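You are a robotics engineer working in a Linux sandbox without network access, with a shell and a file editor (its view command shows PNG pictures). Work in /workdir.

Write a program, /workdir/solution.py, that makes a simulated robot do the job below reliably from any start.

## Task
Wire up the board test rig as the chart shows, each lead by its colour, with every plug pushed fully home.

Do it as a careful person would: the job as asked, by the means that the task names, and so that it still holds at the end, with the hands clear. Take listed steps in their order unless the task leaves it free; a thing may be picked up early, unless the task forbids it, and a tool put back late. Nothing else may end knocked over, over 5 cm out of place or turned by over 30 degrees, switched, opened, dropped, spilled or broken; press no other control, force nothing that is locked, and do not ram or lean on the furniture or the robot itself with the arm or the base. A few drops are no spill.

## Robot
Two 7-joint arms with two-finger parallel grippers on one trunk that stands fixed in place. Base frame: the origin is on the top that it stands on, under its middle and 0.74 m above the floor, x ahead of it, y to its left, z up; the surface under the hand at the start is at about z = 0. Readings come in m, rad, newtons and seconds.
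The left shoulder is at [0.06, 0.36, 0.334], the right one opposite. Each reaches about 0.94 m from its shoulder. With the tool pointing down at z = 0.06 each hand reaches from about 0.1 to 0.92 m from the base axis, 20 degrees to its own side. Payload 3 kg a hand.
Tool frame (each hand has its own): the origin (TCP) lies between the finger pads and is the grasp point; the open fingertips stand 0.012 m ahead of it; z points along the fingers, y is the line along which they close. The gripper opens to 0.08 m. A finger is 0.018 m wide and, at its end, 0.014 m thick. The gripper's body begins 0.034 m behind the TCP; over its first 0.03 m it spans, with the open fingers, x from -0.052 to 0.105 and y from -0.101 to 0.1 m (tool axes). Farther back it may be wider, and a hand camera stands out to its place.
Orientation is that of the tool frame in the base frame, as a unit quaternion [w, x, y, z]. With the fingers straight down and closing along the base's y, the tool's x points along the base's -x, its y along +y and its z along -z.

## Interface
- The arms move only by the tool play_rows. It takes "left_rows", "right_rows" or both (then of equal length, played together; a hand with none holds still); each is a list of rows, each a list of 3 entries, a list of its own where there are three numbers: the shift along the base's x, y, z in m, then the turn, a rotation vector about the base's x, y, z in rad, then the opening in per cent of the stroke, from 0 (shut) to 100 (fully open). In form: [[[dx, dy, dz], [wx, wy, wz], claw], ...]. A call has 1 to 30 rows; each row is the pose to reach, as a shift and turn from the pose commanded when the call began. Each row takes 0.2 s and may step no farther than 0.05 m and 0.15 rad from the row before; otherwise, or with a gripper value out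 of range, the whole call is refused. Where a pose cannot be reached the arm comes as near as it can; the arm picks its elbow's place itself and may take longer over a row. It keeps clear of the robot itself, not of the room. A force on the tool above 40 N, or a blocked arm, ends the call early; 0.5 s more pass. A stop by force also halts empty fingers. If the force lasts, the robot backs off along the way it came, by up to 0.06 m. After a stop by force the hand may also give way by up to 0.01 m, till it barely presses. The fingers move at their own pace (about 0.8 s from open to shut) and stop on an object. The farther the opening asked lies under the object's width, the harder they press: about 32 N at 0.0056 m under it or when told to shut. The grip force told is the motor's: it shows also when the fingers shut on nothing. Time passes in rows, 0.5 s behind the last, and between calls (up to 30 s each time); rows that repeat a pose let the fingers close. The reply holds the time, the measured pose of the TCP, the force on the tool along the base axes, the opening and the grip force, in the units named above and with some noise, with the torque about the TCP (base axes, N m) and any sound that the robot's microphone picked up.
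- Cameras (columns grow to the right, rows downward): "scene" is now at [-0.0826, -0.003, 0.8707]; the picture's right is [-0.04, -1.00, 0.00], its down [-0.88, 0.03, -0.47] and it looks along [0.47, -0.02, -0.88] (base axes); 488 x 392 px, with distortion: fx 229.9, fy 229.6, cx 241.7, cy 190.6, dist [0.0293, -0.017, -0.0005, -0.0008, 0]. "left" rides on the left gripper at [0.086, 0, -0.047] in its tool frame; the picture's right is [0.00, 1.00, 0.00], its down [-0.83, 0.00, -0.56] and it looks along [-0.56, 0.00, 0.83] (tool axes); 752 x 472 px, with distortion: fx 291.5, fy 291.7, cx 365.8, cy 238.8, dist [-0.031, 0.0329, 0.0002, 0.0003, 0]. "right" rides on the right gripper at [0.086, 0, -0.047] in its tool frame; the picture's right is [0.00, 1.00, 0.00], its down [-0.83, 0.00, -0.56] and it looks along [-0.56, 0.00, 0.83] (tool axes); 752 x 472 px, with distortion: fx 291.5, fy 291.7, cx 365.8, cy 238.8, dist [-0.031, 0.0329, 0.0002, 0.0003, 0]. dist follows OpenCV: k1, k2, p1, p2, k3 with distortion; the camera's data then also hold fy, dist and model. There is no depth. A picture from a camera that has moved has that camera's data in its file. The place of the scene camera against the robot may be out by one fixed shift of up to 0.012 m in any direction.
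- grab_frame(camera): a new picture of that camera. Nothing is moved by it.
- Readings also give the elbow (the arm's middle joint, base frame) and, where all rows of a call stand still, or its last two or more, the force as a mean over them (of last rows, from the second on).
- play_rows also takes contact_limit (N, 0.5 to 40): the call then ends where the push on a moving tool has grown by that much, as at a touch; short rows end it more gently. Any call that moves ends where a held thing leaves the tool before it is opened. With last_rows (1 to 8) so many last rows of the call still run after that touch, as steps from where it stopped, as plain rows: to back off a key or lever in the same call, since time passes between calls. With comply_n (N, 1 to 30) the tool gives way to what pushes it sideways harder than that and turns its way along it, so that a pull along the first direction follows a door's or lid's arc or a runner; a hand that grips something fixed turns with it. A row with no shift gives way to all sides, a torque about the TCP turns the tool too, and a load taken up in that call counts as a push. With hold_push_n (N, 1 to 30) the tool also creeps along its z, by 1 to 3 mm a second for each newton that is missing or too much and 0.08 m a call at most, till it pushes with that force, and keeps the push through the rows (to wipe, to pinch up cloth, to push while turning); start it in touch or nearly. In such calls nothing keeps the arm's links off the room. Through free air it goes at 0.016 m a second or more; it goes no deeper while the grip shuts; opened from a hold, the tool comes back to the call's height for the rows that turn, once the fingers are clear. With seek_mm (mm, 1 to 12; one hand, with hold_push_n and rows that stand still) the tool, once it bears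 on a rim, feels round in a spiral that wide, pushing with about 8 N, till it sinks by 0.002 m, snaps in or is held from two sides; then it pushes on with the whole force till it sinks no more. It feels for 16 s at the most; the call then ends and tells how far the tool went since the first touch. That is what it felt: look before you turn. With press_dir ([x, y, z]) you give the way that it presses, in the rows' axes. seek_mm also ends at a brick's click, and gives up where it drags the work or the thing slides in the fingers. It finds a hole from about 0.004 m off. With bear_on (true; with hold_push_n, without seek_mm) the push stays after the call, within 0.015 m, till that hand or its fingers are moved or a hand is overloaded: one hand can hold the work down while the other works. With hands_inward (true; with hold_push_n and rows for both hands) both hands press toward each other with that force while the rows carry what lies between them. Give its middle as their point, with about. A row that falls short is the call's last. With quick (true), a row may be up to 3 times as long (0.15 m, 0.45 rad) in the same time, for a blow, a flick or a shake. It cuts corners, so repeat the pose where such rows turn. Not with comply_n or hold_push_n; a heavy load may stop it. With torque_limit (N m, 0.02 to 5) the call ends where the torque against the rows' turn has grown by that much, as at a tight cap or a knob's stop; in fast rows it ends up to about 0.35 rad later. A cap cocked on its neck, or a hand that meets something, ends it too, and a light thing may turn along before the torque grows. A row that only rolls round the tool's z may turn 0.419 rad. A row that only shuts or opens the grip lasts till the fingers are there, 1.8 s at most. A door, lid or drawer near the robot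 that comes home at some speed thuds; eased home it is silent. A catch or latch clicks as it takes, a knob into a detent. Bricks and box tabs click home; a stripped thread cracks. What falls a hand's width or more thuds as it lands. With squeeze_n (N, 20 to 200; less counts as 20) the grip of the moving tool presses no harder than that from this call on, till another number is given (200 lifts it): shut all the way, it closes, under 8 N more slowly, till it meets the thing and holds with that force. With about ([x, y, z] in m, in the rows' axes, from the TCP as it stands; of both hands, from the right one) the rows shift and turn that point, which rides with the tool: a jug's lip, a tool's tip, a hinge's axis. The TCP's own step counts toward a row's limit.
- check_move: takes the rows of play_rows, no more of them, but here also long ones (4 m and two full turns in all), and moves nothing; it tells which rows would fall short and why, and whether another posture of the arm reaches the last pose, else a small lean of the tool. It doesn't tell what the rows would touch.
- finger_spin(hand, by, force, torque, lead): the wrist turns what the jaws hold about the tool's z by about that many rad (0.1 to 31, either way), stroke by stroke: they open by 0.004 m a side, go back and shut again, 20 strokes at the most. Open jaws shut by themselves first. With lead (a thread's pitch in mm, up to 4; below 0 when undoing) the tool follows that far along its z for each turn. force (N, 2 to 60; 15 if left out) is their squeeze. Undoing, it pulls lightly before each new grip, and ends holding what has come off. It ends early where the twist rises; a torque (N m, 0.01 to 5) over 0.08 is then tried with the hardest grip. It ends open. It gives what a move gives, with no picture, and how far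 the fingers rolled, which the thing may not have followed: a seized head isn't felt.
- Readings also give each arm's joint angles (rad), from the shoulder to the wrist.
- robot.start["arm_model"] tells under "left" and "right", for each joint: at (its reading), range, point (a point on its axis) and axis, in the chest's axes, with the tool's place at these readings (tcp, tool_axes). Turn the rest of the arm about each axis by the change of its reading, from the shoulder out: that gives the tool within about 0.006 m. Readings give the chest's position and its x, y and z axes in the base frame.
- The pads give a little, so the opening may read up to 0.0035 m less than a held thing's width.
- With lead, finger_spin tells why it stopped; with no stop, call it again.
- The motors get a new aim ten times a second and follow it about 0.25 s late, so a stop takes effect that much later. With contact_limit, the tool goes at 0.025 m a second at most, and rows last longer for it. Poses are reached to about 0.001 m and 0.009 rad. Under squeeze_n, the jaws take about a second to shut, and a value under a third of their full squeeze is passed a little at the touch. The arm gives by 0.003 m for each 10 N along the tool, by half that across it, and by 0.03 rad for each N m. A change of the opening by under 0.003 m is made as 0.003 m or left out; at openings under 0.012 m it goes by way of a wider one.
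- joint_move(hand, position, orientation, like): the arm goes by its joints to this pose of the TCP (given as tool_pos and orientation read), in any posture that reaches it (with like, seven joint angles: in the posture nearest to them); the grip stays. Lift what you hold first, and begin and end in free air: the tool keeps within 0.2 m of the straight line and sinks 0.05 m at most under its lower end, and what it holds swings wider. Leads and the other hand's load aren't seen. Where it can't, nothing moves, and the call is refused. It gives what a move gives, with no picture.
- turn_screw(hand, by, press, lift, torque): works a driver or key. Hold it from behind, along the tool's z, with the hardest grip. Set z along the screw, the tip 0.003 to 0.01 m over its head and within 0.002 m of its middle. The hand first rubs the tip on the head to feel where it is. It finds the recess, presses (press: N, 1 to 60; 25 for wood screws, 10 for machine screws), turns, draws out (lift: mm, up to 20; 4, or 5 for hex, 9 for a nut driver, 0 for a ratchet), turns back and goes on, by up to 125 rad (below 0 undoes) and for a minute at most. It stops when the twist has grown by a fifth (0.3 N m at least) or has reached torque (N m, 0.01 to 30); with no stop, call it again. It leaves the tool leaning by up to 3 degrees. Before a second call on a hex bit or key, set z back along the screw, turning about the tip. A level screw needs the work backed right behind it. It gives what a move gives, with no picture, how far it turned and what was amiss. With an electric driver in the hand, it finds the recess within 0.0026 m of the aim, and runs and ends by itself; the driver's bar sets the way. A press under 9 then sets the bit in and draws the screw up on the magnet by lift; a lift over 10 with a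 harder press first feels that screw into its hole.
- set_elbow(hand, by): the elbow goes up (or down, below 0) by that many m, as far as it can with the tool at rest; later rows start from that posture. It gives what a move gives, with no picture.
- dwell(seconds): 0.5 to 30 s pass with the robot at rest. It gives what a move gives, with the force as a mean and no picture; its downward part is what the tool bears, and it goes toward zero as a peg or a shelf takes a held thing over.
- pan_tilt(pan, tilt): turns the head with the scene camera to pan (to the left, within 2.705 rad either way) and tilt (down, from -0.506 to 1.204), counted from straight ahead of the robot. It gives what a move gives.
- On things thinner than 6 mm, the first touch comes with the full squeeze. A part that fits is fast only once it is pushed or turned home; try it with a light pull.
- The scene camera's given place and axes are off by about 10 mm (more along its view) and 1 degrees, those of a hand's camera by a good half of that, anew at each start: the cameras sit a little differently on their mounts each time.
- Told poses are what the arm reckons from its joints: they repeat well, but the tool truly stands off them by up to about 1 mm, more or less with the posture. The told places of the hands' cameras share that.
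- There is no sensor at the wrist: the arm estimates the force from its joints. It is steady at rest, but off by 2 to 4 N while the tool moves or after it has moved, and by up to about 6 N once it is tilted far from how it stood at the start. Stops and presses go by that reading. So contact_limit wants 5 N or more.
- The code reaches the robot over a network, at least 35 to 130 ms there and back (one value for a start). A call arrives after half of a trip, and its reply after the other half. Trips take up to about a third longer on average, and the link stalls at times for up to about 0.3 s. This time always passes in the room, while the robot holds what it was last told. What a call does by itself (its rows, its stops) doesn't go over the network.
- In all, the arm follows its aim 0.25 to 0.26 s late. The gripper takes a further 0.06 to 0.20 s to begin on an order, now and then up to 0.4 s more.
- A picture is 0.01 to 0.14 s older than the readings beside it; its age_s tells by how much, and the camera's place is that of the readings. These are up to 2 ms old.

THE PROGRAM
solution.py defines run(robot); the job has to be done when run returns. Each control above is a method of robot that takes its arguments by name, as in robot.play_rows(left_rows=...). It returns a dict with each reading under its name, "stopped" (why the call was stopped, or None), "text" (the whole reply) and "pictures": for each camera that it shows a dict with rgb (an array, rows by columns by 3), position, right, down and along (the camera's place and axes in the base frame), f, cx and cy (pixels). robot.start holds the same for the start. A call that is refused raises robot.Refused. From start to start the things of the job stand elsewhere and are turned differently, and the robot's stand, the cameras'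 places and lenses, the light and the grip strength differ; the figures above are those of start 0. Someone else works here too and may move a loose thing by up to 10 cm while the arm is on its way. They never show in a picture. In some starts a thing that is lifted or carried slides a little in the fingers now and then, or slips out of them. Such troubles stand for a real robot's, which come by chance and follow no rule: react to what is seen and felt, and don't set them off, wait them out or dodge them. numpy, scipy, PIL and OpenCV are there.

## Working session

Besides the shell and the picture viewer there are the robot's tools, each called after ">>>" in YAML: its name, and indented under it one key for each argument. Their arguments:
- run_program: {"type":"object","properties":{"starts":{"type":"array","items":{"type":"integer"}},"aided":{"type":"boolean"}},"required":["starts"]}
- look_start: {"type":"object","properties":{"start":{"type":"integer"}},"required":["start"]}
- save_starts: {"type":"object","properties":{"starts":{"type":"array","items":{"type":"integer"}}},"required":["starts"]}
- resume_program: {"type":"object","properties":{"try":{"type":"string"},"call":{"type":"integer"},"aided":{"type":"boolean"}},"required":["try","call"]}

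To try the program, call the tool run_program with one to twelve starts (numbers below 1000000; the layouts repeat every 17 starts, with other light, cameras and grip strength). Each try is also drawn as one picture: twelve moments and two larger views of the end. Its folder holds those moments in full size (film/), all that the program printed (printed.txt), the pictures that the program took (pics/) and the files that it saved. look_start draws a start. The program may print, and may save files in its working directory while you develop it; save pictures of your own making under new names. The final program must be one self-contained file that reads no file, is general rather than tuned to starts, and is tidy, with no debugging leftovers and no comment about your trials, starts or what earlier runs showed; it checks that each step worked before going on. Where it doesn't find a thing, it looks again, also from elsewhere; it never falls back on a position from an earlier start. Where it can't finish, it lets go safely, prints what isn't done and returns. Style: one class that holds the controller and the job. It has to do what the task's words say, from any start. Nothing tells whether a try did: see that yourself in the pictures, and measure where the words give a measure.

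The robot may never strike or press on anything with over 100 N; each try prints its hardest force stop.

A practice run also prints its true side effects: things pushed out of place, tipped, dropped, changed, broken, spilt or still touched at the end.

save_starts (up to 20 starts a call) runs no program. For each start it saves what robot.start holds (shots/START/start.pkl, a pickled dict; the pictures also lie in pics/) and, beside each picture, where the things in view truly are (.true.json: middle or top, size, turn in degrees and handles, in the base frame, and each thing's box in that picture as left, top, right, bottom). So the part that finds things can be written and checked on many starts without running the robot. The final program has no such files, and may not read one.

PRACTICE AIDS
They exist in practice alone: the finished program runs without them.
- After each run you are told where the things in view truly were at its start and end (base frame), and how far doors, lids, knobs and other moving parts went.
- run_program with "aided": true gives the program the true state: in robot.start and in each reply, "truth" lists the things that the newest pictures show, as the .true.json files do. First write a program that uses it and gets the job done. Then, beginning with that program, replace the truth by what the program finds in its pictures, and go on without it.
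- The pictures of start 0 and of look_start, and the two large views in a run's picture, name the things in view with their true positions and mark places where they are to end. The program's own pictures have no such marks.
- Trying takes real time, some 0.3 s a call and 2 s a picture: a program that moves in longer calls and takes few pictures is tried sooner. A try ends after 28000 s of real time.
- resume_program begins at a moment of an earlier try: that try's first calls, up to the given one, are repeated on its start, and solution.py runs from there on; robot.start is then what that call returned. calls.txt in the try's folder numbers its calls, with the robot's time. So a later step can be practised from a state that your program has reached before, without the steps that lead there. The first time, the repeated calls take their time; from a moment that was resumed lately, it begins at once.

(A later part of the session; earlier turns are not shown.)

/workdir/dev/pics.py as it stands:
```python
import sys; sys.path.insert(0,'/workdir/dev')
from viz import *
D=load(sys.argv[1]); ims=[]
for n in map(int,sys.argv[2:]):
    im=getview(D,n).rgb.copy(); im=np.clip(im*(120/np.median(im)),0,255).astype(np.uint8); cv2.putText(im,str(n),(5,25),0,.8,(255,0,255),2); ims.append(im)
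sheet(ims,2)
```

```bash
cd /workdir; sed -n '562,646p' runs/035_start99/notes.txt | sed 's/  */ /g' | cut -c1-220; echo; sed -n '657,728p' runs/035_start100/notes.txt | sed 's/  */ /g' | cut -c1-220
```

```text
> carry_out (PLUG r <red [329.6 180.2 6.8] yaw -43 c1.92> >current meter A <at [-21. 0.] yaw 0.2 tilt 0.28 b0 l0 h0> land None cost -0.9)
> approach (<red [329.6 180.2 6.8] yaw -43 c1.92>, <at [-21. 0.] yaw 0.2 tilt 0.28 b0 l0 h0>)
 #388 joint r t775 -> [380.3 -40.3 260.7] F [-1.2 -1.6 1.9] g20.9 q [ 2.6 0.9 -1.8 2.5 0.8 1.1 0.4] 
 #389 joint r t777 -> [357. 56.1 206.7] F [-0.2 -2.2 -1. ] g20.9 q [ 2.4 0.5 -1.4 2.3 0.5 0.8 1. ] 
 #390 joint r t779 -> [324.6 184.9 135. ] F [-0.4 -2.2 -0.1] g20.9 q [ 1.7 0.6 -0.6 2. 0. 0.8 1.7] 
 #391 play_ r t780 [ -0.1 0.1 -73.8] -> [324.7 184.5 61.2] F [-0.3 -1.5 1.8] g24.8 q 
 #392 PIC
= fit [339.8 170.6 6.8] e[ 0.9 0.1 -43.4] -> [341.9 169.3 4.6] e[ -2.4 3.3 -47.4] 57/62
 #393 play_ r t782 [ 3. 0.2 -26.7] -> [327.1 184.4 34.4] F [-1.6 -2.2 -0.1] g24.8 q 
= approach [327.7 184.7 15.2] e[-180. 15.8 144. ]
 truth [(array([331., 179., 8.]), -44.0, 81), (array([330., 263., 6.]), 14.0, 90)]
 #394 play_ r t784 [ 0.6 0.3 -16.2] -> [328.1 185.2 18.1] F [-1.7 -2.5 1.6] g24.8 q 
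 #395 play_ r t786 [0. 0. 0.] -> [328.1 185.2 18.1] F [-1.7 -2.6 1.6] g11.3 q 
> flatten (0.006)
 #396 play_ r t788 [ 0. 0. -6.1] -> [327.7 186.3 15.9] F [-2.9 -3.2 10.5] g11.3 q 
 #397 play_ r t789 [0. 0. 0.] -> [327.8 186.4 15.7] F [-4. -3.3 10.7] g11.0 q 
 #398 play_ r t790 [0. 0. 3.7] -> [328.3 185. 15.8] F [-0.9 -1.9 2.2] g11.0 q 
 #399 play_ r t794 [ 0. 0. 79.2] -> [328.2 185.1 94.7] F [-0.3 -1.1 -1.5] g11.0 q [ 1.7 0.6 -0.6 1.9 0.1 0.7 1.8] 
> aim (<red [329.6 180.2 6.8] yaw -43 c1.92>, current meter A, [-17.9 -0. 15.2] e[ 179.8 -15.7 -180. ])
 #400 play_ r t796 [ 9.9 -33.6 0. ] -> [337.8 151.2 95.3] F [-1. -0.6 1.1] g11.0 q [ 1.7 0.5 -0.5 2.1 0. 0.6 1.6] 
 #401 play_ r t798 [ 10.2 -33.3 -0.5] -> [348.1 118.2 94.6] F [-1.4 -0.2 1.2] g11.0 q [ 1.6 0.5 -0.5 2.2 -0. 0.4 1.3] 
 #402 play_ r t799 [ 4.9 -17.2 0.2] -> [352.5 101.3 94.7] F [-1.1 -0.9 0.3] g11.0 q [ 1.6 0.4 -0.5 2.3 -0.1 0.3 1.2] 
 #403 play_ r t800 [ 18.5 -0.2 -16.9] -> [371.8 101.1 77.9] F [-0.8 -0.4 0.6] g11.0 q 
 #404 PIC
= socket_offset [-0. 0.6 0.8]
= aim [418.4 84. 40.8] e[0. 0. 0.3]
 truth [(array([377., 101., 69.]), 0.0, 86), (array([336., 251., 6.]), -52.0, 90)]
> enter (_, [418.4 84. 40.8] e[0. 0. 0.3], [-17.9 -0. 15.2] e[ 179.8 -15.7 -180. ])
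 #405 play_ r t801 [ 2.3 -17.4 -3.3] -> [373.6 83.8 74.5] F [-0.5 0. -0.3] g11.0 q 
 #406 play_ r t803 [ 2.5 -0. -23.9] -> [376.1 83.2 50.6] F [-1.5 -1.2 1.7] g11.0 q 
 #407 play_ r t804 [ 2. 0.6 -0. ] -> [378.2 83.8 50.6] F [-1.4 -1.7 0.2] g11.0 q 
 #408 play_ r t807 [13. 0.1 0. ] -> [390.8 83.7 50.7] F [-1.9 -2.8 1.1] g11.0 q 
= enter [-1400. -1730. 210.]
> level (_, [418.4 84. 40.8] e[0. 0. 0.3], [-17.9 -0. 15.2] e[ 179.8 -15.7 -180. ], [-1400. -1730. 210.])
> push_home (_, [418.4 84. 40.8] e[0. 0. 0.3], [-17.9 -0. 15.2] e[ 179.8 -15.7 -180. ], [-1400. -1730. 210.])
 #409 play_ r t810 [ 7.3 -0.3 0.3] -> [395.9 83.4 50.5] F [-9.4 -1.9 1.5] g11.0 q 
 #410 play_ r t811 [ 2.2 -0. 0.4] -> [396.4 83.4 50.5] F [-14.1 -3. 0. ] g11.0 q 
 #411 play_ r t812 [ 1.8 -0.4 -0.1] -> [396.8 83.5 50.3] F [-16.1 -3. -0.2] g11.0 q 
 #412 play_ r t814 [ 1.5 -0.4 -0.1] -> [397.7 83.5 50.3] F [-17.1 -3. -0.1] g11.0 q 
 #413 play_ r t815 [ 1.5 -0.4 -0.1] -> [398.6 83.5 50. ] F [-19.6 -3.2 0.3] g11.0 q 
 #414 play_ r t816 [ 1.5 -0.4 0. ] -> [401.3 83.5 49.6] F [-16.4 -1.7 -0.1] g11.0 q 
 #415 play_ r t818 [-4.5 0. -0.1] -> [401.3 83.4 49.6] F [-4.3 1. -3.9] g11.0 q 
!! push_home RuntimeError('the plug does not snap home')
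!! carry_out RuntimeError('the plug does not snap home')
PRINT Trouble: the plug does not snap home
> let_go ()
 #416 play_ r t819 [-69.9 -0.3 2. ] -> [398.6 83.3 49.6] F [-6. -0.8 -1.3] g11.0 q STOP stopped in row 4 (right hand): the force on the tool changed by as much as was asked; the commanded pose now lies on the row's lin 
 #417 play_ r t820 [ 0. 0. 45.4] -> [398.6 83.3 49.6] F [-4.9 -1.7 0.2] g11.0 q [ 1.4 0.6 -0.4 2.3 -0. 0.2 1.1] STOP stopped in row 2 (right hand): the force on the tool changed by as much as was asked; the commanded pos
> lay_down (PLUG r <red [329.6 180.2 6.8] yaw -43 c1.92> >current meter A <at [-21. 0.] yaw 0.2 tilt 0.28 b0 l0 h0> land None cost -0.9)
= laying_pose (0.057, [321.5 180.2 15.2] e[180. 15.8 180. ])
 #418 play_ r t822 [-38.6 48.4 22.7] -> [398.6 83.6 49.5] F [-2.1 -2.6 0.3] g11.0 q [ 1.4 0.6 -0.4 2.3 -0. 0.2 1.1] STOP stopped in row 2 (right hand): the force on the tool changed by as much as was asked; the commanded
!! lay_down RuntimeError('the lead is caught or has left the fingers')
PRINT The plug is put down on the spot: the lead is caught or has left the fingers
 #419 play_ r t823 [ 0. 0. -31.5] -> [398.6 83.7 49.1] F [-2.4 -0.6 -0.9] g11.0 q STOP stopped in row 2 (right hand): the force on the tool changed by as much as was asked; the commanded pose now lies on the row's lin 
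 #420 play_ r t824 [0. 0. 0.] -> [399.4 83.3 49.6] F [-2.5 -0.7 0.4] g20.0 q 
 #421 play_ r t833 [ 0. 0. 200.4] -> [399.5 83.6 250.1] F [ 0.2 -1.3 -1.3] g20.0 q [ 1.5 0.1 -0.6 2.3 -0.3 0.7 1.2] 
> reseat (red, current meter A)
 #422 joint r t834 -> [442.4 83. 169.6] F [-1.1 -1.5 1. ] g20.0 q [ 1.2 0.4 -0.4 1.9 0.4 1. 0.6] 
 #423 joint r t835 -> [453.4 83. 150.3] F [-1.1 -1.9 0.9] g20.0 q [ 1.1 0.5 -0.4 1.8 0.5 1.1 0.5] 
 #424 PIC
= look_down <red [337.6 246.1 6.3] yaw 38 c1.57> <red [408.4 84. 7.5] yaw -0 c1.55>
= plug_at_socket <red [403.4 82.7 40.1] yaw -0 c1.00 out 1.1>
 #425 joint r t838 -> [396.4 82.1 135. ] F [-0.4 -0.6 0.9] g20.0 q [ 1.6 0.4 -0.7 2.3 -0. 0.4 1. ] 
 #426 play_ r t840 [ -0. 0.4 -55.8] -> [396.4 81.9 79. ] F [-0.9 -1. 1.6] g20.0 q 
 #427 play_ r t843 [ -0. 0.6 -29.8] -> [396.4 83.1 49.2] F [ 0. -1.7 1.4] g20.0 q 
 #428 play_ r t844 [0. 0. 0.] -> [396.4 83. 49.3] F [ 0. -1.8 1.6] g11.3 q 
> push_home (_, [418.4 83.4 40. ] e[0. 0. 0.3], [-17.7 -0.5 14.5] e[-179.7 -15.4 -179.4], [ 10. -1760. 1550.])
 #429 play_ r t846 [2.1 0. 0. ] -> [396.4 83.1 49.3] F [-6.3 -3.8 2.9] g11.3 q 
 #430 play_ r t847 [ 2.1 -0.6 0.4] -> [396.6 83.1 49.4] F [-10.5 -3.3 3.2] g11.3 q 
 #431 play_ r t848 [ 1.9 -0.4 0.5] -> [397.9 83.1 49.7] F [-11.2 -2. 1. ] g11.3 q 
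 #432 play_ r t850 [ 1.5 -0. -0.2] -> [398.9 83.1 49.4] F [-11.9 -1.5 1. ] g11.3 q snap 
 #433 play_ r t852 [0. 0. 0.] -> [398.9 83.1 49.4] F [-0.7 -1.6 1. ] g21.2 q 
 #434 play_ r t853 [-12. -0.1 30. ] -> [392.2 82. 79.9] F [-1.1 -1.8 0.2] g21.2 q 
 #435 play_ r t860 [ 0. 0. 170.1] -> [392.2 81.6 250.7] F [-1.5 -1.7 -1.1] g21.2 q [ 1.7 0.1 -0.8 2.3 -0.3 0.7 1.2] 
> locate (red)
 #436 joint r t862 -> [403.9 58.6 279.8] F [-0.1 -2.2 0.3] g21.2 q [ 2.6 0.4 -1.7 2.3 0.2 0.7 0.8] 
 #437 joint r t864 -> [ 484.8 -101.7 486.2] F [-0.3 -0.7 0.1] g21.2 q [ 2.4 1. -2.2 2.2 0.7 1.2 -0. ] 
 #438 joint r t866 -> [ 588.8 -307.6 750.8] F [ 0.6 -1.4 -1.9] g21.2 q [ 2. 0.5 -2.3 1.5 0.5 1.3 -0.2] 
 #439 joint r t868 -> [ 599.9 -330.1 779.8] F [-1.1 -2.1 -1.2] g21.2 q [ 2.1 0.4 -2.3 1.4 0.4 1.3 -0.2] 
 #440 joint l t870 -> [461.3 229.6 449.1] F [ 0.2 0.3 -0.7] g20.2 q [ 2.2 1. -2.3 2.3 0.8 1.5 -0.4] 
 #441 joint l t871 -> [419.8 199.8 349.4] F [0.2 0.7 0.2] g20.2 q [ 2.4 1. -2.2 2.5 0.8 1.4 -0.2] 
 #442 joint l t872 -> [393. 245.8 150.6] F [-0.9 -0.4 2.3] g20.2 q [ 1.9 0.9 -1.6 2.6 0.9 1.3 -0.4] 
 #443 PIC
= look_down <red [337.1 245.4 7.7] yaw 38 c1.57>
= locate <red [337.1 245.4 7.7] yaw 38 c1.57>

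> carry_out (PLUG l <yellow [371.4 124.9 6.4] yaw 86 c1.88> >current meter COM <at [-21. 0.] yaw -0.8 tilt 0.28 b0 l0 h0> land None cost -0.3)
> approach (<yellow [371.4 124.9 6.4] yaw 86 c1.88>, <at [-21. 0.] yaw -0.8 tilt 0.28 b0 l0 h0>)
 #430 joint l t912 -> [370.5 118.7 135.1] F [ 1. -0.8 -0.3] g14.9 q [ 2.5 0.8 -1.5 2.7 0.9 0.6 0.8] 
 #431 play_ l t914 [ 0.4 -0.8 -73.9] -> [370.6 117.2 61.1] F [-0.1 -0.7 0.8] g44.9 q 
 #432 PIC
= fit [372.4 138.8 6.4] e[ 0.1 -0. 85.7] -> [373.3 140.2 5.3] e[-8.5 -3.1 90.4] 58/64
 #433 play_ l t915 [ 2.8 2. -26.6] -> [373.8 119.2 34.2] F [ 1.3 -0.7 0.7] g44.9 q 
= approach [373.4 119.2 15.2] e[-180. 15.8 -135.4]
 truth [(array([458., 54., 40.]), 0.0, 90), (array([371., 126., 6.]), 266.0, 90)]
 #434 play_ l t917 [ -0.4 0. -16. ] -> [373.5 120.1 18.9] F [ 1.2 -0. 0.3] g44.9 q 
 #435 play_ l t921 [0. 0. 0.] -> [373.5 120.2 19. ] F [1. 0.2 0.5] g10.9 q 
> flatten (0.007)
 #436 play_ l t922 [ 0. 0. -6.9] -> [373.6 120.2 18.8] F [-3. 1.7 22.7] g10.9 q 
 #437 play_ l t924 [0. 0. 0.] -> [373.7 120.1 18.7] F [-3.8 1.4 22.9] g10.6 q 
 #438 play_ l t925 [0. 0. 6.6] -> [373.8 120.1 18.7] F [-0.4 -0.1 4.5] g10.6 q 
 #439 play_ l t928 [ 0. 0. 76.3] -> [373.2 119.7 94.2] F [ 0.2 -0.8 -1.2] g10.6 q [ 2.3 0.8 -1.3 2.7 1. 0.5 0.9] 
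> aim (<yellow [371.4 124.9 6.4] yaw 86 c1.88>, current meter COM, [-20.7 -0. 18.9] e[ 180. -15.5 -180. ])
 #440 play_ l t930 [9.3 3.3 1.2] -> [382.9 123.4 95.5] F [-0.3 0.6 -0.8] g10.6 q [ 2.2 0.6 -1.2 2.7 1. 0.4 0.6] 
 #441 play_ l t931 [9. 2.9 1. ] -> [391.9 125.5 96.4] F [ 0.1 -0.4 -1.1] g10.6 q [ 2.1 0.5 -1.2 2.7 1. 0.3 0.3] 
 #442 play_ l t932 [9.3 4.2 1.3] -> [401.2 129.6 98.4] F [-0.7 -1. -0.5] g10.6 q [ 2. 0.4 -1.1 2.7 1. 0.2 -0.1] 
 #443 play_ l t933 [ 18. 0.1 -17.7] -> [419.2 130.2 80.6] F [-0.5 -0.6 -0.5] g10.6 q 
 #444 PIC
= socket_offset [-0. 0.2 -0.2]
= aim [470.2 111.9 39.8] e[0. 0. 0.1]
 truth [(array([458., 54., 40.]), 0.0, 90), (array([419., 130., 68.]), 180.0, 92)]
> enter (_, [470.2 111.9 39.8] e[0. 0. 0.1], [-20.7 -0. 18.9] e[ 180. -15.5 -180. ])
 #445 play_ l t934 [ 3. -18.3 -4.1] -> [422.1 111.6 76.1] F [-0.7 0.4 -0.5] g10.6 q 
 #446 play_ l t936 [ 2.1 0.3 -23.6] -> [423.8 112.1 52.3] F [ 0.3 -0.8 -0.1] g10.6 q 
 #447 play_ l t937 [ 2.4 -0.2 0.2] -> [426.2 111.9 53.1] F [-1.2 -1.1 -0.1] g10.6 q 
 #448 play_ l t940 [13. 0. 0.] -> [439.5 112. 52.5] F [ 0.8 -0.1 0.8] g10.6 q 
= enter [-1190. -1120. -50.]
> level (_, [470.2 111.9 39.8] e[0. 0. 0.1], [-20.7 -0. 18.9] e[ 180. -15.5 -180. ], [-1190. -1120. -50.])
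> push_home (_, [470.2 111.9 39.8] e[0. 0. 0.1], [-20.7 -0. 18.9] e[ 180. -15.5 -180. ], [-1190. -1120. -50.])
 #449 play_ l t943 [6.8 0.3 0.3] -> [445.3 112. 52.4] F [-2.7 -0.3 -2.7] g10.6 q 
 #450 play_ l t944 [ 1.5 0.2 -0.8] -> [446.8 111.7 51.9] F [-0.7 -2.8 -2.8] g10.6 q 
 #451 play_ l t945 [ 1.5 -0.5 -0.8] -> [447.9 111.8 51.7] F [-2.3 -2.3 -0.1] g10.6 q 
 #452 play_ l t947 [ 1.5 -0.3 -0. ] -> [448.9 111.7 51.5] F [-5.5 0. 0.4] g10.6 q 
 #453 play_ l t948 [1.5 0.3 0.1] -> [450.3 111.6 51.7] F [-5.3 -2.3 -0.2] g10.6 q 
 #454 play_ l t949 [-1.2 -0.4 -0.1] -> [450.3 111.5 51.6] F [-3.4 -1.4 -0.7] g10.6 q 
!! push_home RuntimeError('the plug does not snap home')
!! carry_out RuntimeError('the plug does not snap home')
PRINT Trouble: the plug does not snap home
> let_go ()
 #455 play_ l t953 [-67.1 -0.1 2. ] -> [384.2 111.3 53.4] F [ 0.2 -0.7 0.4] g10.6 q 
 #456 play_ l t955 [ 0. 0. 41.6] -> [384.1 111.5 95.3] F [-1.2 -0.9 -0.6] g10.6 q [ 2. 0.4 -1. 2.7 1. 0.1 0. ] 
> lay_down (PLUG l <yellow [371.4 124.9 6.4] yaw 86 c1.88> >current meter COM <at [-21. 0.] yaw -0.8 tilt 0.28 b0 l0 h0> land None cost -0.3)
= laying_pose (0.170, [373.2 124.9 15.2] e[180. 15.8 180. ])
 #457 play_ l t956 [-7.3 8.9 -0.2] -> [376.5 120.4 95.1] F [ 1.2 -0.7 -0.6] g10.6 q [ 2. 0.4 -1. 2.8 1. 0.1 0. ] 
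 #458 play_ l t957 [-3.3 4.5 -0.1] -> [374.1 124.2 94.9] F [ 0.8 -0.6 -0.2] g10.6 q [ 2. 0.4 -1.1 2.8 1. 0.1 0. ] 
 #459 play_ l t958 [ -0.9 0.7 -39.7] -> [372.9 124.7 55.1] F [ 0.1 -1.7 -0.8] g10.6 q 
 #460 play_ l t960 [ 0.3 0.2 -39.9] -> [373.1 125.4 19.3] F [-0.1 -0.5 -0.2] g10.6 q STOP stopped in row 8 (left hand): the force on the tool changed by as much as was asked; the commanded pose now lies on the row's line
 #461 play_ l t962 [0. 0. 0.] -> [373.1 125.3 19.3] F [-0. -0.6 -0.4] g19.8 q 
 #462 play_ l t972 [ 0. 0. 230.7] -> [372.7 125.9 250.7] F [ 0.3 -0.2 -0.5] g19.5 q [ 2.8 1. -2. 2.8 1. 0.9 0. ] 
> reseat (yellow, current meter COM)
 #463 joint l t974 -> [478.8 114.9 169.8] F [ 0.9 -1.5 0.3] g19.5 q [ 1.8 0.9 -1.4 2.2 1. 1.3 -0.2] 
 #464 joint l t975 -> [505.3 112.6 149.7] F [-0.2 -0.1 0.8] g19.5 q [ 1.6 0.9 -1.3 2. 0.9 1.4 -0.2] 
 #465 PIC
= look_down <red [379.5 233.5 6.4] yaw -2 c1.95> <red [376.1 280.1 5.7] yaw -16 c1.90> <yellow [369.7 125.8 4.5] yaw 63 c1.88>
= plug_at_socket None
 #466 joint l t978 -> [504.8 142.1 149.5] F [1. 0.1 0.6] g19.5 q [ 1.6 0.8 -1.3 2.1 0.9 1.4 -0.2] 
 #467 PIC
= look_down <red [379.4 233.8 6.1] yaw -1 c1.98> <red [376.1 280.3 6. ] yaw -16 c1.93> <yellow [369.5 125.6 4.2] yaw 63 c1.90>
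= plug_at_socket None
 #468 joint l t980 -> [505.2 81.8 150.6] F [ 0.6 -0.4 1.3] g19.5 q [ 1.6 0.8 -1.2 2. 0.9 1.4 -0.1] 
 #469 PIC
= look_down <red [379.5 233.9 5.8] yaw -2 c1.95> <red [376.1 280.4 5.2] yaw -16 c1.92> <yellow [370.3 126.2 4.7] yaw 62 c1.79>
= plug_at_socket None
> locate (yellow)
 #470 joint l t982 -> [435.2 126.5 150. ] F [ 0.7 -0.4 1.2] g19.5 q [ 1.8 0.7 -1.4 2.3 0.8 1.2 -0.1] 
 #471 PIC
= look_down <red [380.6 233.6 6.3] yaw -2 c1.97> <red [376. 280.5 5.4] yaw -17 c1.95> <yellow [370.3 126.3 5.9] yaw 63 c1.89>
= locate <red [380.6 233.6 6.3] yaw -2 c1.97> <red [376. 280.5 5.4] yaw -17 c1.95> <yellow [370.3 126.3 5.9] yaw 63 c1.89>
```

```bash
cd /workdir; cat src/c_kin.py; sed -n '594,745p' runs/035_start92/notes.txt | sed 's/  */ /g' | cut -c1-170 | grep -v '^= laying' | head -150
```

```text
# ---------------------------------------------------------------- the arms

def arm_model(told, chest):
    """An arm's joints; the last one's range is cut short, so that each turn of the hand is reached one way only."""
    axes, ranges = np.array(told["axis"]), np.array(told["range"])
    ranges[6] = np.clip(ranges[6], -3.0, 3.0)
    return SimpleNamespace(
        at=np.array(told["at"]), range=ranges, point=np.array(told["point"]) + chest,
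        axis=axes / np.linalg.norm(axes, axis=1, keepdims=True),
        tool=(np.array(told["tcp"]) + chest, np.array(told["tool_axes"]).T))


def turns(axis, angles):
    return turn(np.outer(angles, axis))


def forward(arm, angles):
    """For each row of joint angles: the tool's position and rotation, and the joints' points and axes."""
    rotation, shift = np.tile(np.eye(3), (len(angles), 1, 1)), np.zeros((len(angles), 3))
    points, axes = [], []
    for point, axis, angle in zip(arm.point, arm.axis, (angles - arm.at).T):
        points.append(rotation @ point + shift)
        axes.append(rotation @ axis)
        rotation = rotation @ turns(axis, angle)
        shift = points[-1] - rotation @ point
    return rotation @ arm.tool[0] + shift, rotation @ arm.tool[1], np.stack(points, 1), np.stack(axes, 1)


def angle_about(axis, start, end):
    start, end = (v - np.outer(v @ axis, axis) for v in (np.atleast_2d(start), np.atleast_2d(end)))
    return np.arctan2(np.cross(start, end) @ axis, np.sum(start * end, 1))


def two_turns(a, b, start, end, branch):
    """The angles about a and about b that carry start to end, b turning first; NaN where there are none."""
    cosine, normal = a @ b, np.cross(a, b)
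    along_a = (cosine * (start @ b) - end @ a) / (cosine ** 2 - 1)
    along_b = (cosine * (end @ a) - start @ b) / (cosine ** 2 - 1)
    rest = np.sum(start * start, -1) - along_a ** 2 - along_b ** 2 - 2 * along_a * along_b * cosine
    rest = branch * np.sqrt(np.where(rest >= 0, rest, np.nan) / (normal @ normal))
    between = np.outer(along_a, a) + np.outer(along_b, b) + np.outer(rest, normal)
    return angle_about(a, between, end), angle_about(b, start, between)


def postures(arm, pose, count):
    """Joint angles that reach a pose: every solution for count settings of the last joint."""
    axis, point = arm.axis, arm.point
    whole = compose(pose, invert(arm.tool))
    last = np.linspace(*arm.range[6], count) - arm.at[6]
    wrist_turn = whole[1] @ turns(axis[6], -last)
    shoulder = np.einsum("nji,j->ni", wrist_turn, point[0] - place(whole, point[6])) + point[6] - point[4]
    forearm, upper_arm = point[4] - point[3], point[0] - point[3]
    cosine = ((forearm @ forearm + upper_arm @ upper_arm - np.sum(shoulder ** 2, 1))
              / (2 * np.linalg.norm(forearm) * np.linalg.norm(upper_arm)))
    straight = angle_about(axis[3], forearm, upper_arm)[0]
    elbow = straight - np.arccos(np.clip(cosine, -1, 1)) * np.sign(straight)
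    elbow_turn = turns(axis[3], elbow)
    bent = np.einsum("nji,j->ni", elbow_turn, upper_arm) - forearm
    solutions = []
    for wrist_branch, shoulder_branch in itertools.product((1, -1), repeat=2):
        fifth, sixth = two_turns(axis[4], axis[5], shoulder, bent, wrist_branch)
        real = np.isfinite(fifth) & (np.abs(cosine) < 1)
        fifth, sixth = np.nan_to_num([fifth, sixth])
        upper = wrist_turn @ (elbow_turn @ turns(axis[4], fifth) @ turns(axis[5], sixth)).swapaxes(1, 2)
        first, second = np.nan_to_num(two_turns(axis[0], axis[1], axis[2], upper @ axis[2], shoulder_branch))
        roll = (turns(axis[0], first) @ turns(axis[1], second)).swapaxes(1, 2) @ upper
        third = angle_about(axis[2], axis[3], roll @ axis[3])
        solutions.append(np.c_[first, second, third, elbow, fifth, sixth, last][real] + arm.at)
    middle = arm.range.mean(1)
    angles = (np.vstack(solutions) - middle + np.pi) % (2 * np.pi) - np.pi + middle
    return angles[(margins(arm, angles) > 0).all(1)]


def margins(arm, angles):
    """How far the joints are from their limits. A forearm that is turned over meets the upper arm sooner."""
    room = np.minimum(angles - arm.range[:, 0], arm.range[:, 1] - angles)
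    room[:, 3] -= np.interp(np.abs(angles[:, 4]), (2.1, 2.4, 2.65), (0.0, 0.135, 0.19))
    return room


def inward(arm):
    """1 or -1: the direction along y in which the other arm stands."""
    return -np.sign(arm.point[0, 1])


def strain(arm, angles):
    """How awkward postures are: near joint limits, a singularity, the mast or the other arm, or elbow out or low."""
    def over(amount):
        return np.maximum(amount, 0) ** 2

    tool, rotation, points, axes = forward(arm, angles)
    corners = tool[:, None] + HAND_CORNERS @ rotation.swapaxes(1, 2)
    margin = margins(arm, angles)
    jacobian = np.concatenate([np.cross(axes, tool[:, None] - points), 0.3 * axes], 2)
    shoulder, elbow, wrist = arm.point[0], points[:, 3], points[:, 5]
    outward = -inward(arm) * elbow[:, 1]
    other = np.array([shoulder, shoulder + [0.03, 0, 0.33], PARK * [1, -inward(arm), 1] + [-0.15, 0, 0.1]]) * [1, -1, 1]
    return ((20 * over(0.4 - margin) + 200 * over(0.15 - margin) + 2000 * over(0.05 - margin)).sum(1)
            + 300 * over(0.1 - np.linalg.svd(jacobian, compute_uv=False)[:, -1])
            + 3000 * over(outward - 0.35) + 100 * over(0.45 - elbow[:, 2]) + 2000 * over(0.03 - outward)
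            + 3000 * over(0.19 - segment_distance(elbow, *MAST))
            + sum(1500 * over(0.3 - segment_distance(wrist, *link)) for link in zip(other, other[1:]))
            + sum(5000 * over(0.18 - segment_distance(corners, base * [1, 1, 0], base)).sum(1)
                  for base in (shoulder, other[0]))
            + 5000 * over(0.11 - segment_distance(corners, *MAST)).sum(1)
            + 600 * over(inward(arm) * tool[:, 1] - 0.17)
            + 1000 * over(0.3 - outward) * (tool[:, 2] > PARK[2] - 0.01)
            + 3 * over(np.abs(angles[:, 0] - 1.6) - 0.4) + 100 * over(-angles[:, 1])
            + 0.5 * np.maximum(-angles[:, 4], 0))


def least_strain(arm, pose):
    angles = postures(arm, pose, 60)
    return strain(arm, angles).min() if len(angles) else np.inf


def easier_posture(arm, pose, angles):
    """The easiest posture that the arm can take from its present one without the tool straying from its pose."""
    options = np.vstack([postures(arm, pose, 240), angles])
    astray = np.max([np.linalg.norm(forward(arm, angles + share * (options - angles))[0] - pose[0], axis=1)
                     for share in (0.3, 0.6)], axis=0)
    return options[np.argmin(strain(arm, options) + np.sum((options - angles) ** 2, 1) + 1000 * (astray > 0.025))]


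def poses_between(start, goal):
    shift, swing = goal[0] - start[0], turn_between(start[1], goal[1])
    count = int(max(2, np.linalg.norm(shift) / 0.04, np.linalg.norm(swing) / 0.15)) + 1
    return [(start[0] + shift * k / count, turn(swing * k / count) @ start[1]) for k in range(count + 1)]


def ways_out(arm, angles, position):
    """Easy poses in the open with their joint angles, first those that a cramped arm reaches best."""
    options = []
    for x, z in itertools.product((0.42, 0.5), (0.3, 0.4)):
        pose = np.array([x, 0.7 * position[1], z]), fingers_down()
        for like in postures(arm, pose, 20):
            way = angles + np.linspace(0.2, 1, 6)[:, None] * (like - angles)
            costs, lowest = strain(arm, way), forward(arm, way)[0][:, 2].min()
            options.append((costs.mean() + costs[-1] + 200 * max(position[2] - lowest, 0), pose, like))
    return [option[1:] for option in sorted(options, key=lambda option: option[0])]


def plan_path(arm, angles, corners, onward, tolerance, gentle):
    """Poses with joint angles that lead along straight lines through corners in easy postures, or None.

    The last posture is one from which the arm can go on smoothly through the poses onward.
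    On a gentle path the poses are close together and the posture changes little.
    """
    poses, ends = corners[:1], []
    for start, goal in itertools.pairwise([*corners, *onward]):
        poses += poses_between(start, goal)[1:]
        ends.append(len(poses) - 1)
    last = ends[len(corners) - 2]
    choices, links, totals = [angles[None]], [], np.zeros(1)
    for k in range(1, len(poses)):
        options = postures(arm, poses[k], 240)
        if len(options):
            change = np.sum((options[:, None] - choices[-1]) ** 2, 2)
            sums = totals + (0.5 * change + 0.3 * change ** 2) * (20 if gentle or k > last else 1)
            totals = sums.min(1) + strain(arm, options) * (2 if k >= last and k in ends else 0.3)
            choices.append(options)
            links.append(sums.argmin(1))
        elif k <= last:
            return None
    index, path = totals.argmin(), [angles] * len(choices)
    for k in range(len(choices) - 1, 0, -1):
        path[k], index = choices[k][index], links[k - 1][index]

    def keeps_to_line(i, j):
        shares = np.linspace(0, 1, 9)[:, None]
        positions, rotations, _, _ = forward(arm, path[i] + shares * (path[j] - path[i]))
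        wanted = turn(shares * turn_between(poses[i][1], poses[j][1])) @ poses[i][1]
        astray = Rotation.from_matrix(rotations @ wanted.swapaxes(1, 2)).magnitude().max()
        return max(segment_distance(positions, poses[i][0], poses[j][0]).max(), astray / 10) < tolerance

    stops = [0]
    for end in ends[:len(corners) - 1]:
        while stops[-1] < end:
            i = stops[-1]
            farthest = min(end, i + 2) if gentle else end
            stops.append(next((j for j in range(farthest, i + 1, -1) if keeps_to_line(i, j)), i + 1))
    return [(poses[k], path[k]) for k in stops[1:]]
= next_action (green, None, False)
> locate (green)
 #387 joint l t832 -> [399.5 -21.8 189.5] F [-0.4 0.6 -1.8] g20.1 q [ 2. 0.7 -1.3 2.1 0.9 1.4 0.2] 
 #388 joint l t834 -> [440.9 113.4 150.2] F [-1.4 0.4 -1.3] g20.1 q [ 1.8 0.7 -1.3 2.3 0.8 1.3 -0.1] 
 #389 PIC
= look_down <green [339.8 15.1 6.9] yaw -21 c1.96> <green [375.9 113.3 8. ] yaw -4 c1.94> <yellow [388.1 28. 6.4] yaw 40 c1.95> <yellow [387.2 87.8 5.2] yaw 16 c1.85>
= locate <green [339.8 15.1 6.9] yaw -21 c1.96> <green [375.9 113.3 8. ] yaw -4 c1.94> <yellow [388.1 28. 6.4] yaw 40 c1.95> <yellow [387.2 87.8 5.2] yaw 16 c1.85>
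> carry_out (PLUG l <green [339.8 15.1 6.9] yaw -21 c1.96> >jig GND <at [-21. 0.] yaw 0.0 tilt 0.25 b4 l80 h0> land None cost -0.8)
> approach (<green [339.8 15.1 6.9] yaw -21 c1.96>, <at [-21. 0.] yaw 0.0 tilt 0.25 b4 l80 h0>)
 #390 joint l t838 -> [419.4 93.6 147. ] F [ 0.5 1.9 -2.1] g20.1 q [ 1.8 0.3 -1.2 2.4 0.5 0.9 0.1] 
 #391 joint l t839 -> [398.1 74.4 144.4] F [ 0.6 1.5 -1.1] g20.1 q [ 1.7 0.1 -1. 2.5 0.3 0.6 0.3] 
 #392 joint l t840 -> [333.8 16.7 134.8] F [ 1.1 -0.4 2. ] g20.1 q [ 1.4 0. -0.6 2.7 -0.5 0.2 1. ] 
 #393 play_ l t842 [ -0.5 0.9 -70.7] -> [332.5 18.2 64.1] F [ 1.3 -0.4 -0.3] g20.1 q 
 #394 PIC
= fit [352.9 10.2 6.9] e[ 0.3 0.2 -20.7] -> [352. 8.7 7. ] e[ -0.3 -2. -20.8] 63/63
 #395 play_ l t843 [ -0.1 -2.1 -29.7] -> [333.1 16. 34.5] F [-0.9 1. 0.4] g20.1 q 
= approach [332.4 16.1 18.1] e[180. 14.3 159.2]
 truth [(array([377., 113., 6.]), -4.0, 90), (array([340., 13., 6.]), -21.0, 90)]
 #396 play_ l t846 [ -0.7 0.1 -16.4] -> [332.1 16. 18.4] F [-0.7 -0. 0. ] g20.1 q 
 #397 play_ l t848 [0. 0. 0.] -> [332. 16. 18.3] F [ 0.3 -0.2 0.9] g10.9 q 
> flatten (0.007)
 #398 play_ l t850 [ 0. 0. -6.5] -> [332.1 15.8 18.2] F [-1.5 4.6 19.9] g10.9 q 
 #399 play_ l t851 [0. 0. 0.] -> [332.1 15.7 18.2] F [-1.4 4.5 19.9] g10.5 q 
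 #400 play_ l t852 [0. 0. 6.4] -> [332.4 16.9 18.1] F [ 1.3 -1.7 1.1] g10.5 q 
 #401 play_ l t855 [ 0. 0. 76.9] -> [331.9 16.6 94.5] F [0.3 2. 0. ] g10.5 q [ 1.4 0.2 -0.5 2.7 -0.5 0.1 1. ] 
> aim (<green [339.8 15.1 6.9] yaw -21 c1.96>, jig GND, [-17.5 -0. 16.8] e[ 179.9 -13.9 -180. ])
 #402 play_ l t858 [ 49.4 -35.1 1.7] -> [381. -18.7 96.9] F [-2. 2.5 -1.8] g10.5 q [ 1.3 0.3 -0.4 2.5 -0.3 0.2 1.1] 
 #403 play_ l t860 [ 25. -17.3 0.2] -> [406.1 -36.4 97. ] F [-2.2 3. -0.1] g10.5 q [ 1.3 0.4 -0.4 2.4 -0.3 0.3 1.2] 
 #404 play_ l t862 [ 17.9 0.4 -16.9] -> [424.4 -35.1 79.7] F [-0.8 2. 0.2] g10.5 q 
 #405 PIC
= socket_offset [ 0. -0.2 -0.4]
= aim [471.1 -54.1 39.6] e[0. 0. 0.]
 truth [(array([379., 110., 6.]), 40.0, 90), (array([434., -35., 67.]), 0.0, 90)]
> enter (_, [471.1 -54.1 39.6] e[0. 0. 0.], [-17.5 -0. 16.8] e[ 179.9 -13.9 -180. ])
 #406 play_ l t862 [ 2.7 -19.1 -4. ] -> [427.1 -55.1 76.1] F [ 0.9 0.5 -0.9] g10.5 q 
 #407 play_ l t864 [ 2. 0.9 -24.4] -> [429.5 -54.2 51.8] F [1.1 0.7 0.4] g10.5 q 
 #408 play_ l t865 [ 1.6 0. -0.1] -> [430.4 -54.4 51.7] F [-0.5 1.9 -1.1] g10.5 q 
 #409 play_ l t868 [13. 0. 0.] -> [436.1 -54.1 51.5] F [0.2 1.8 0.2] g10.9 q STOP stopped in row 10 (left hand): the force on the tool changed by as much as was asked; th
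 #410 play_ l t869 [-3. -0. -0.] -> [433.4 -54.1 51.5] F [-0.8 0.3 -1.3] g10.9 q 
 #411 play_ l t872 [0. 0. 0.] -> [443.2 -54.3 52.4] F [-6.6 1.1 1. ] g10.9 q STOP stopped in row 4 (left hand): it sank and bears again, or is held from two sides; the co
left_tool_pos: [0.4432, -0.0543, 0.0524]
left_orientation: [0.118, 0.0, 0.993, 0.002]
left_force: [-1.9, 1.9, -1.9]
left_mean force: [-6.59, 1.15, 1.03]
left_ft_torque: [-0.07, -0.39, -0.07]
left_finger_gap: 0.0109
left_finger_force: 30.8
left_joint angles: [1.134, 0.532, -0.288, 2.244,
= enter [ -540. 1860. -1080.]
> level (_, [471.1 -54.1 39.6] e[0. 0. 0.], [-17.5 -0. 16.8] e[ 179.9 -13.9 -180. ], [ -540. 1860. -1080.])
> push_home (_, [471.1 -54.1 39.6] e[0. 0. 0.], [-17.5 -0. 16.8] e[ 179.9 -13.9 -180. ], [ -540. 1860. -1080.])
 #412 play_ l t875 [ 7.9 -0.2 0.6] -> [444.3 -54.3 52.8] F [-17.7 3.5 -0.2] g10.9 q 
 #413 play_ l t877 [5.7 0.5 0.3] -> [446.3 -54.3 52.7] F [-27.6 3.5 2.7] g10.9 q 
 #414 play_ l t878 [2.7 0.5 1.1] -> [447. -54.1 52.9] F [-31.2 3.1 2.2] g10.9 q 
 #415 play_ l t880 [1.6 0.4 1. ] -> [447.4 -54.1 53. ] F [-34.7 3.3 1.1] g10.9 q 
 #416 play_ l t881 [-10.2 0.4 0.6] -> [447.3 -53.9 52.8] F [-9.2 -3.6 -4.9] g10.9 q 
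 #417 play_ l t883 [ 4. -1.6 -4.8] -> [447.2 -54.2 52.6] F [-21.8 5.1 6.9] g10.9 q 
 #418 play_ l t885 [ 4. 1. -1.2] -> [447.8 -54.3 51.2] F [-31.6 5.2 7.3] g10.9 q 
 #419 play_ l t886 [ 1.5 1. -1.1] -> [448.8 -54.3 50.9] F [-31.5 2.4 9.8] g10.9 q 
 #420 play_ l t888 [ 1.5 0.2 -0.3] -> [448.9 -54.3 50.8] F [-36.2 3.9 11.1] g10.9 q 
 #421 play_ l t890 [-10.7 0.6 3.7] -> [448.8 -53.9 50.8] F [-4.5 -6.4 -5.3] g10.9 q 
 #422 play_ l t891 [ 2.4 -2.5 2.3] -> [448.8 -54. 50.9] F [-11.2 -1.5 -6.1] g10.9 q 
 #423 play_ l t893 [ 2.5 -1. 2.1] -> [448.9 -54.1 51.1] F [-14.1 0.9 -8.6] g10.9 q 
 #424 play_ l t894 [ 2.5 -0.3 1.3] -> [449. -54.2 51.2] F [-21.7 3.3 -8.8] g10.9 q 
 #425 play_ l t896 [2.5 0.4 1.3] -> [449. -54.3 51.7] F [-26.5 1.8 -9.2] g10.9 q 
 #426 play_ l t898 [ 2.5 -0. 1.2] -> [449.4 -54.5 52.8] F [-32.6 3. -8.6] g10.9 q 
 #427 play_ l t899 [-9.6 0.4 -2.3] -> [449.3 -54.3 52.6] F [ -8.3 -1.4 -10.2] g10.9 q 
 #428 play_ l t902 [ 2. -1. -8.7] -> [449.3 -54.6 51.7] F [-19.8 7.3 9.6] g10.9 q 
 #429 play_ l t904 [ 1.9 1.6 -2.8] -> [449.4 -54.7 51.2] F [-23.8 5.6 14.3] g10.9 q 
 #430 play_ l t905 [ 1.8 1.1 -1.4] -> [449.6 -54.6 50.8] F [-29.7 6. 17. ] g10.9 q 
 #431 play_ l t906 [ 1.6 1.2 -0.6] -> [450. -54.5 50.5] F [-32.7 6.2 19.3] g10.9 q 
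 #432 play_ l t908 [-9.7 1.3 6.1] -> [449.9 -54. 50.5] F [-2. -6.8 -1.5] g10.9 q 
 #433 play_ l t910 [ 1.5 -2.6 5.9] -> [449.9 -53.7 51.3] F [ -4.9 -3.2 -11.2] g10.9 q 
 #434 play_ l t912 [ 1.5 -1.5 3. ] -> [449.7 -53.9 52.5] F [ -8.2 -1.2 -14.1] g10.9 q 
 #435 play_ l t914 [ 1.7 -0.9 2.1] -> [449.7 -54. 52.7] F [-12.9 0. -16. ] g10.9 q 
 #436 play_ l t915 [ 1.7 -0.6 1.5] -> [449.7 -54. 53. ] F [-14.7 1.9 -19.1] g10.9 q 
 #437 play_ l t916 [1.7 0. 0.6] -> [450. -54.1 53. ] F [-20.1 3.8 -17.9] g10.9 q 
 #438 play_ l t918 [1.5 0.6 1. ] -> [450. -54. 53.1] F [-22. 1.7 -20. ] g10.9 q 
 #439 play_ l t919 [ 1.5 -0. 0.3] -> [450.1 -54. 53.2] F [-27.2 1.2 -19.4] g10.9 q 
 #440 play_ l t921 [-8. -0.2 -5.5] -> [449.9 -54. 53.2] F [ -9.5 1.9 -12.7] g10.9 q 
!! push_home RuntimeError('the plug does not snap home')
!! carry_out RuntimeError('the plug does not snap home')
PRINT Trouble: the plug does not snap home
> let_go ()
 #441 play_ l t922 [-65.8 -0. 2. ] -> [449.3 -54. 53.1] F [-0.2 0.1 -2.2] g10.5 q STOP stopped in row 4 (left hand): the force on the tool changed by as much as was asked
 #442 play_ l t923 [ 0. 0. 41.9] -> [449.3 -54. 53.2] F [-0.1 0.4 -1.4] g10.5 q [ 1.1 0.5 -0.3 2.2 -0.2 0.2 1.1] STOP stopped in row 2 (left hand): the force on the tool 
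> lay_down (PLUG l <green [339.8 15.1 6.9] yaw -21 c1.96> >jig GND <at [-21. 0.] yaw 0.0 tilt 0.25 b4 l80 h0> land None cost -0.8)
 #443 play_ l t924 [-50.2 13.4 27.9] -> [449.1 -53.9 53.3] F [-0.6 0.3 -2. ] g10.9 q [ 1.1 0.5 -0.3 2.2 -0.2 0.2 1.1] STOP stopped in row 1 (left hand): the force on the 
!! lay_down RuntimeError('the lead is caught or has left the fingers')
PRINT The plug is put down on the spot: the lead is caught or has left the fingers
 #444 play_ l t925 [ 0. 0. -35.3] -> [449. -54. 52.6] F [-1.2 -1.6 -0.3] g10.5 q STOP stopped in row 2 (left hand): the force on the tool changed by as much as was asked;
 #445 play_ l t927 [0. 0. 0.] -> [448.9 -54.1 52.3] F [-1. -1.1 0.8] g19.7 q 
 #446 play_ l t935 [ 0. 0. 197.7] -> [449.2 -53.6 250.5] F [0. 1.2 0.5] g19.7 q [ 1.1 0.1 -0.3 2.2 -0.2 0.7 1. ] 
> reseat (green, jig GND)
 #447 joint l t937 -> [492. -54. 175.] F [-0.3 0.5 -0.2] g19.7 q [ 1.2 0.5 -0.5 1.9 0.4 1. 0.5] 
 #448 joint l t938 -> [505.4 -54.2 149.9] F [-0.3 0.7 -0.8] g19.7 q [ 1.2 0.6 -0.6 1.7 0.6 1.2 0.4] 
 #449 PIC
= look_down <green [378.2 109.7 4.8] yaw 45 c1.85> <green [459.8 -53.5 7. ] yaw 0 c1.57> <yellow [395.5 93.3 5.2] yaw 56 c1.88> <yellow [460.3 -21.8 6. ] yaw 125 c1.67>
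= plug_at_socket <green [453.7 -54.3 40.4] yaw -0 c1.00 out 3.3>
 #450 joint l t941 -> [461.7 -54.8 138.9] F [-0.5 2.5 1.1] g19.7 q [ 1.3 0.4 -0.5 2.2 0.2 0.6 0.7] 
 #451 joint l t942 -> [446.6 -55.1 134.7] F [2.8 0.2 0.6] g19.7 q [ 1.4 0.4 -0.5 2.3 -0. 0.4 0.9] 
 #452 play_ l t943 [ 0.1 0.8 -55.6] -> [447.1 -53.8 79.2] F [-1.5 0.4 0.8] g19.7 q 
 #453 play_ l t946 [ -0.4 -0.5 -30.1] -> [447. -54.4 49.5] F [0.1 0.3 1.8] g19.7 q 
 #454 play_ l t948 [0. 0. 0.] -> [446.9 -54.3 49.4] F [ 0.1 -0.2 1.6] g11.2 q 
> push_home (_, [471.1 -54. 40. ] e[0. 0. 0.], [-18. 0. 13.9] e[-180. -14.5 179.9], [ 130. -160. 1630.])
 #455 play_ l t949 [4.3 0. 0. ] -> [446.9 -54.2 49.5] F [-10.7 1.2 3.9] g11.2 q 
 #456 play_ l t951 [4.3 0.4 0.7] -> [447. -54.3 49.6] F [-21.4 4.3 6.6] g11.2 q 
 #457 play_ l t953 [4.3 1.3 1.5] -> [447.5 -54. 49.8] F [-31.4 2.3 3.4] g11.2 q 
 #458 play_ l t954 [1.4 0.8 0.5] -> [447.7 -54.1 49.7] F [-33.5 0.8 2.8] g10.9 q 
 #459 play_ l t956 [-10.1 0.3 0.4] -> [447.6 -53.8 49.7] F [-6. -5.8 -6.1] g10.9 q 
 #460 play_ l t958 [ 3.7 -1.7 -5.9] -> [447.3 -54.2 48.8] F [-22.1 5.6 9.6] g10.9 q 
 #461 play_ l t960 [ 3.9 1.7 -1.2] -> [447.5 -54.1 48.1] F [-29.6 4.1 10.9] g11.2 q 
 #462 play_ l t961 [ 1.9 1.3 -0.8] -> [447.7 -54.1 47.7] F [-35.4 4.1 14.4] g11.2 q 
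 #463 play_ l t963 [-10.6 1.3 3.8] -> [447.7 -53.6 47.6] F [-2.7 -8.9 0.3] g10.9 q 
 #464 play_ l t965 [ 3.5 -2.6 3.2] -> [447.7 -53.7 47.9] F [-11.6 -2.6 1.4] g10.9 q 
 #465 play_ l t967 [ 3.6 -0.7 3.5] -> [447.7 -53.5 48.8] F [-20.3 -3.1 -3.7] g11.2 q 
 #466 play_ l t969 [ 3.7 -0.9 2. ] -> [448.1 -53.7 49.8] F [-27.4 -0.2 -4.1] g10.9 q 
 #467 play_ l t970 [ 2.5 -0. 1.9] -> [448.1 -53.7 50. ] F [-34.6 -0.8 -5.3] g10.9 q 
 #468 play_ l t972 [-10.4 -0.2 -2.1] -> [448.1 -53.7 50.2] F [-9.4 -3.6 -6.8] g10.9 q 
 #469 play_ l t974 [ 3.2 -1. -8.5] -> [448. -54.1 49.8] F [-23.8 5.6 8.1] g10.9 q 
 #470 play_ l t976 [ 3.2 1.7 -4.1] -> [448.3 -54.2 48. ] F [-31.1 4. 15. ] g11.2 q 
 #471 play_ l t978 [ 1.4 1.3 -2. ] -> [448.4 -54.2 47.6] F [-33.5 1. 17.4] g11.2 q 
 #472 play_ l t980 [-10.1 0.4 4.7] -> [448.4 -53.9 47.6] F [-6.1 -8. 2.2] g11.2 q 
 #473 play_ l t982 [ 2.9 -2.3 6.2] -> [448.4 -53.8 48.1] F [-9.3 -2.7 -3.4] g10.9 q 
 #474 play_ l t984 [ 2.9 -0.8 4.5] -> [448.5 -53.9 49.6] F [-15.7 -0.2 -8.1] g10.9 q 
 #475 play_ l t986 [ 2.9 -0. 3.1] -> [448.5 -53.9 50.1] F [-21.8 -0.1 -12.9] g10.9 q 
 #476 play_ l t987 [2.9 0. 1.6] -> [448.7 -53.7 50.5] F [-26.4 -1.4 -14.8] g10.9 q 
 #477 play_ l t989 [ 2.7 -0.4 1.1] -> [448.7 -53.8 50.5] F [-34.2 0.7 -15.2] g10.9 q 
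 #478 play_ l t990 [-10.3 0.3 -5.1] -> [448.7 -53.7 50.6] F [-10.2 -0.7 -9.5] g10.9 q 
!! push_home RuntimeError('the plug does not snap home')
!! reseat RuntimeError('the plug does not snap home')
PRINT Trouble: the plug does not snap home
> let_go ()
 #479 play_ l t992 [-64.6 -0. 2. ] -> [448.4 -53.8 50.4] F [ 0.1 -0.9 0.6] g10.9 q STOP stopped in row 4 (left hand): the force on the tool changed by as much as was aske
 #480 play_ l t993 [ 0. 0. 44.6] -> [448.3 -53.8 50.4] F [-1.3 0.2 0.3] g10.9 q [ 1.3 0.6 -0.4 2.2 0.1 0.2 0.9] STOP stopped in row 2 (left hand): the force on the tool c
> lay_down (_)
 #481 play_ l t994 [-49.5 4.5 29.7] -> [448.2 -53.8 50.4] F [-1.2 1.5 -0.8] g10.9 q [ 1.3 0.6 -0.4 2.2 0.1 0.2 0.9] STOP stopped in row 1 (left hand): the force on the to
!! lay_down RuntimeError('the lead is caught or has left the fingers')
PRINT The plug is put down on the spot: the lead is caught or has left the fingers
 #482 play_ l t995 [ 0. 0. -32.4] -> [448. -54. 49.2] F [-1.2 0.9 -2.7] g10.9 q STOP stopped in row 2 (left hand): the force on the tool changed by as much as was asked; 
 #483 play_ l t996 [0. 0. 0.] -> [448. -54.1 50.3] F [-0.2 0.5 -1.6] g20.1 q 
 #484 play_ l t1005 [ 0. 0. 199.7] -> [448.2 -53.8 250.1] F [ 0.7 0.9 -0.6] g20.1 q [ 1.4 0.1 -0.6 2.2 -0.2 0.7 1. ] 
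> locate (green)
 #485 joint l t1007 -> [443.7 109.2 150.2] F [-1.8 0.3 -1.3] g20.1 q [ 1.2 0.2 -0.7 2.3 0.4 1. 0.2] 
 #486 PIC
= look_down <green [378.2 108.8 7.3] yaw 46 c1.92> <green [370.5 98.9 6.1] yaw -123 c1.23> <yellow [395.9 93. 5.8] yaw 58 c1.93> <yellow [462.6 -28.4 7.6] yaw 115 c1.66>
= locate <green [378.2 108.8 7.3] yaw 46 c1.92> <green [370.5 98.9 6.1] yaw -123 c1.23> <yellow [395.9 93. 5.8] yaw 58 c1.93> <yellow [462.6 -28.4 7.6] yaw 115 c1.66>
> carry_out (FETCH l <green [378.2 108.8 7.3] yaw 46 c1.92> >144 <at [-73.9 -1.7] yaw 0.1 tilt 0.00 b0 l0 h0> land None cost -0.7)
```

```bash
cd /workdir; python3 dev/pics.py 035_start92 386 389 405 449 2>&1 | tail -3; ls runs/035_start99 runs/035_start99/film | head -40
```

```text
runs/035_start99:
calls.txt
film
film.png
log.pkl
notes.txt
pics
printed.txt
solution.py

runs/035_start99/film:
00_0s.png
01_48s.png
02_102s.png
03_156s.png
04_251s.png
05_406s.png
06_639s.png
07_833s.png
08_1027s.png
09_1208s.png
10_1487s.png
11_1807s.png
```

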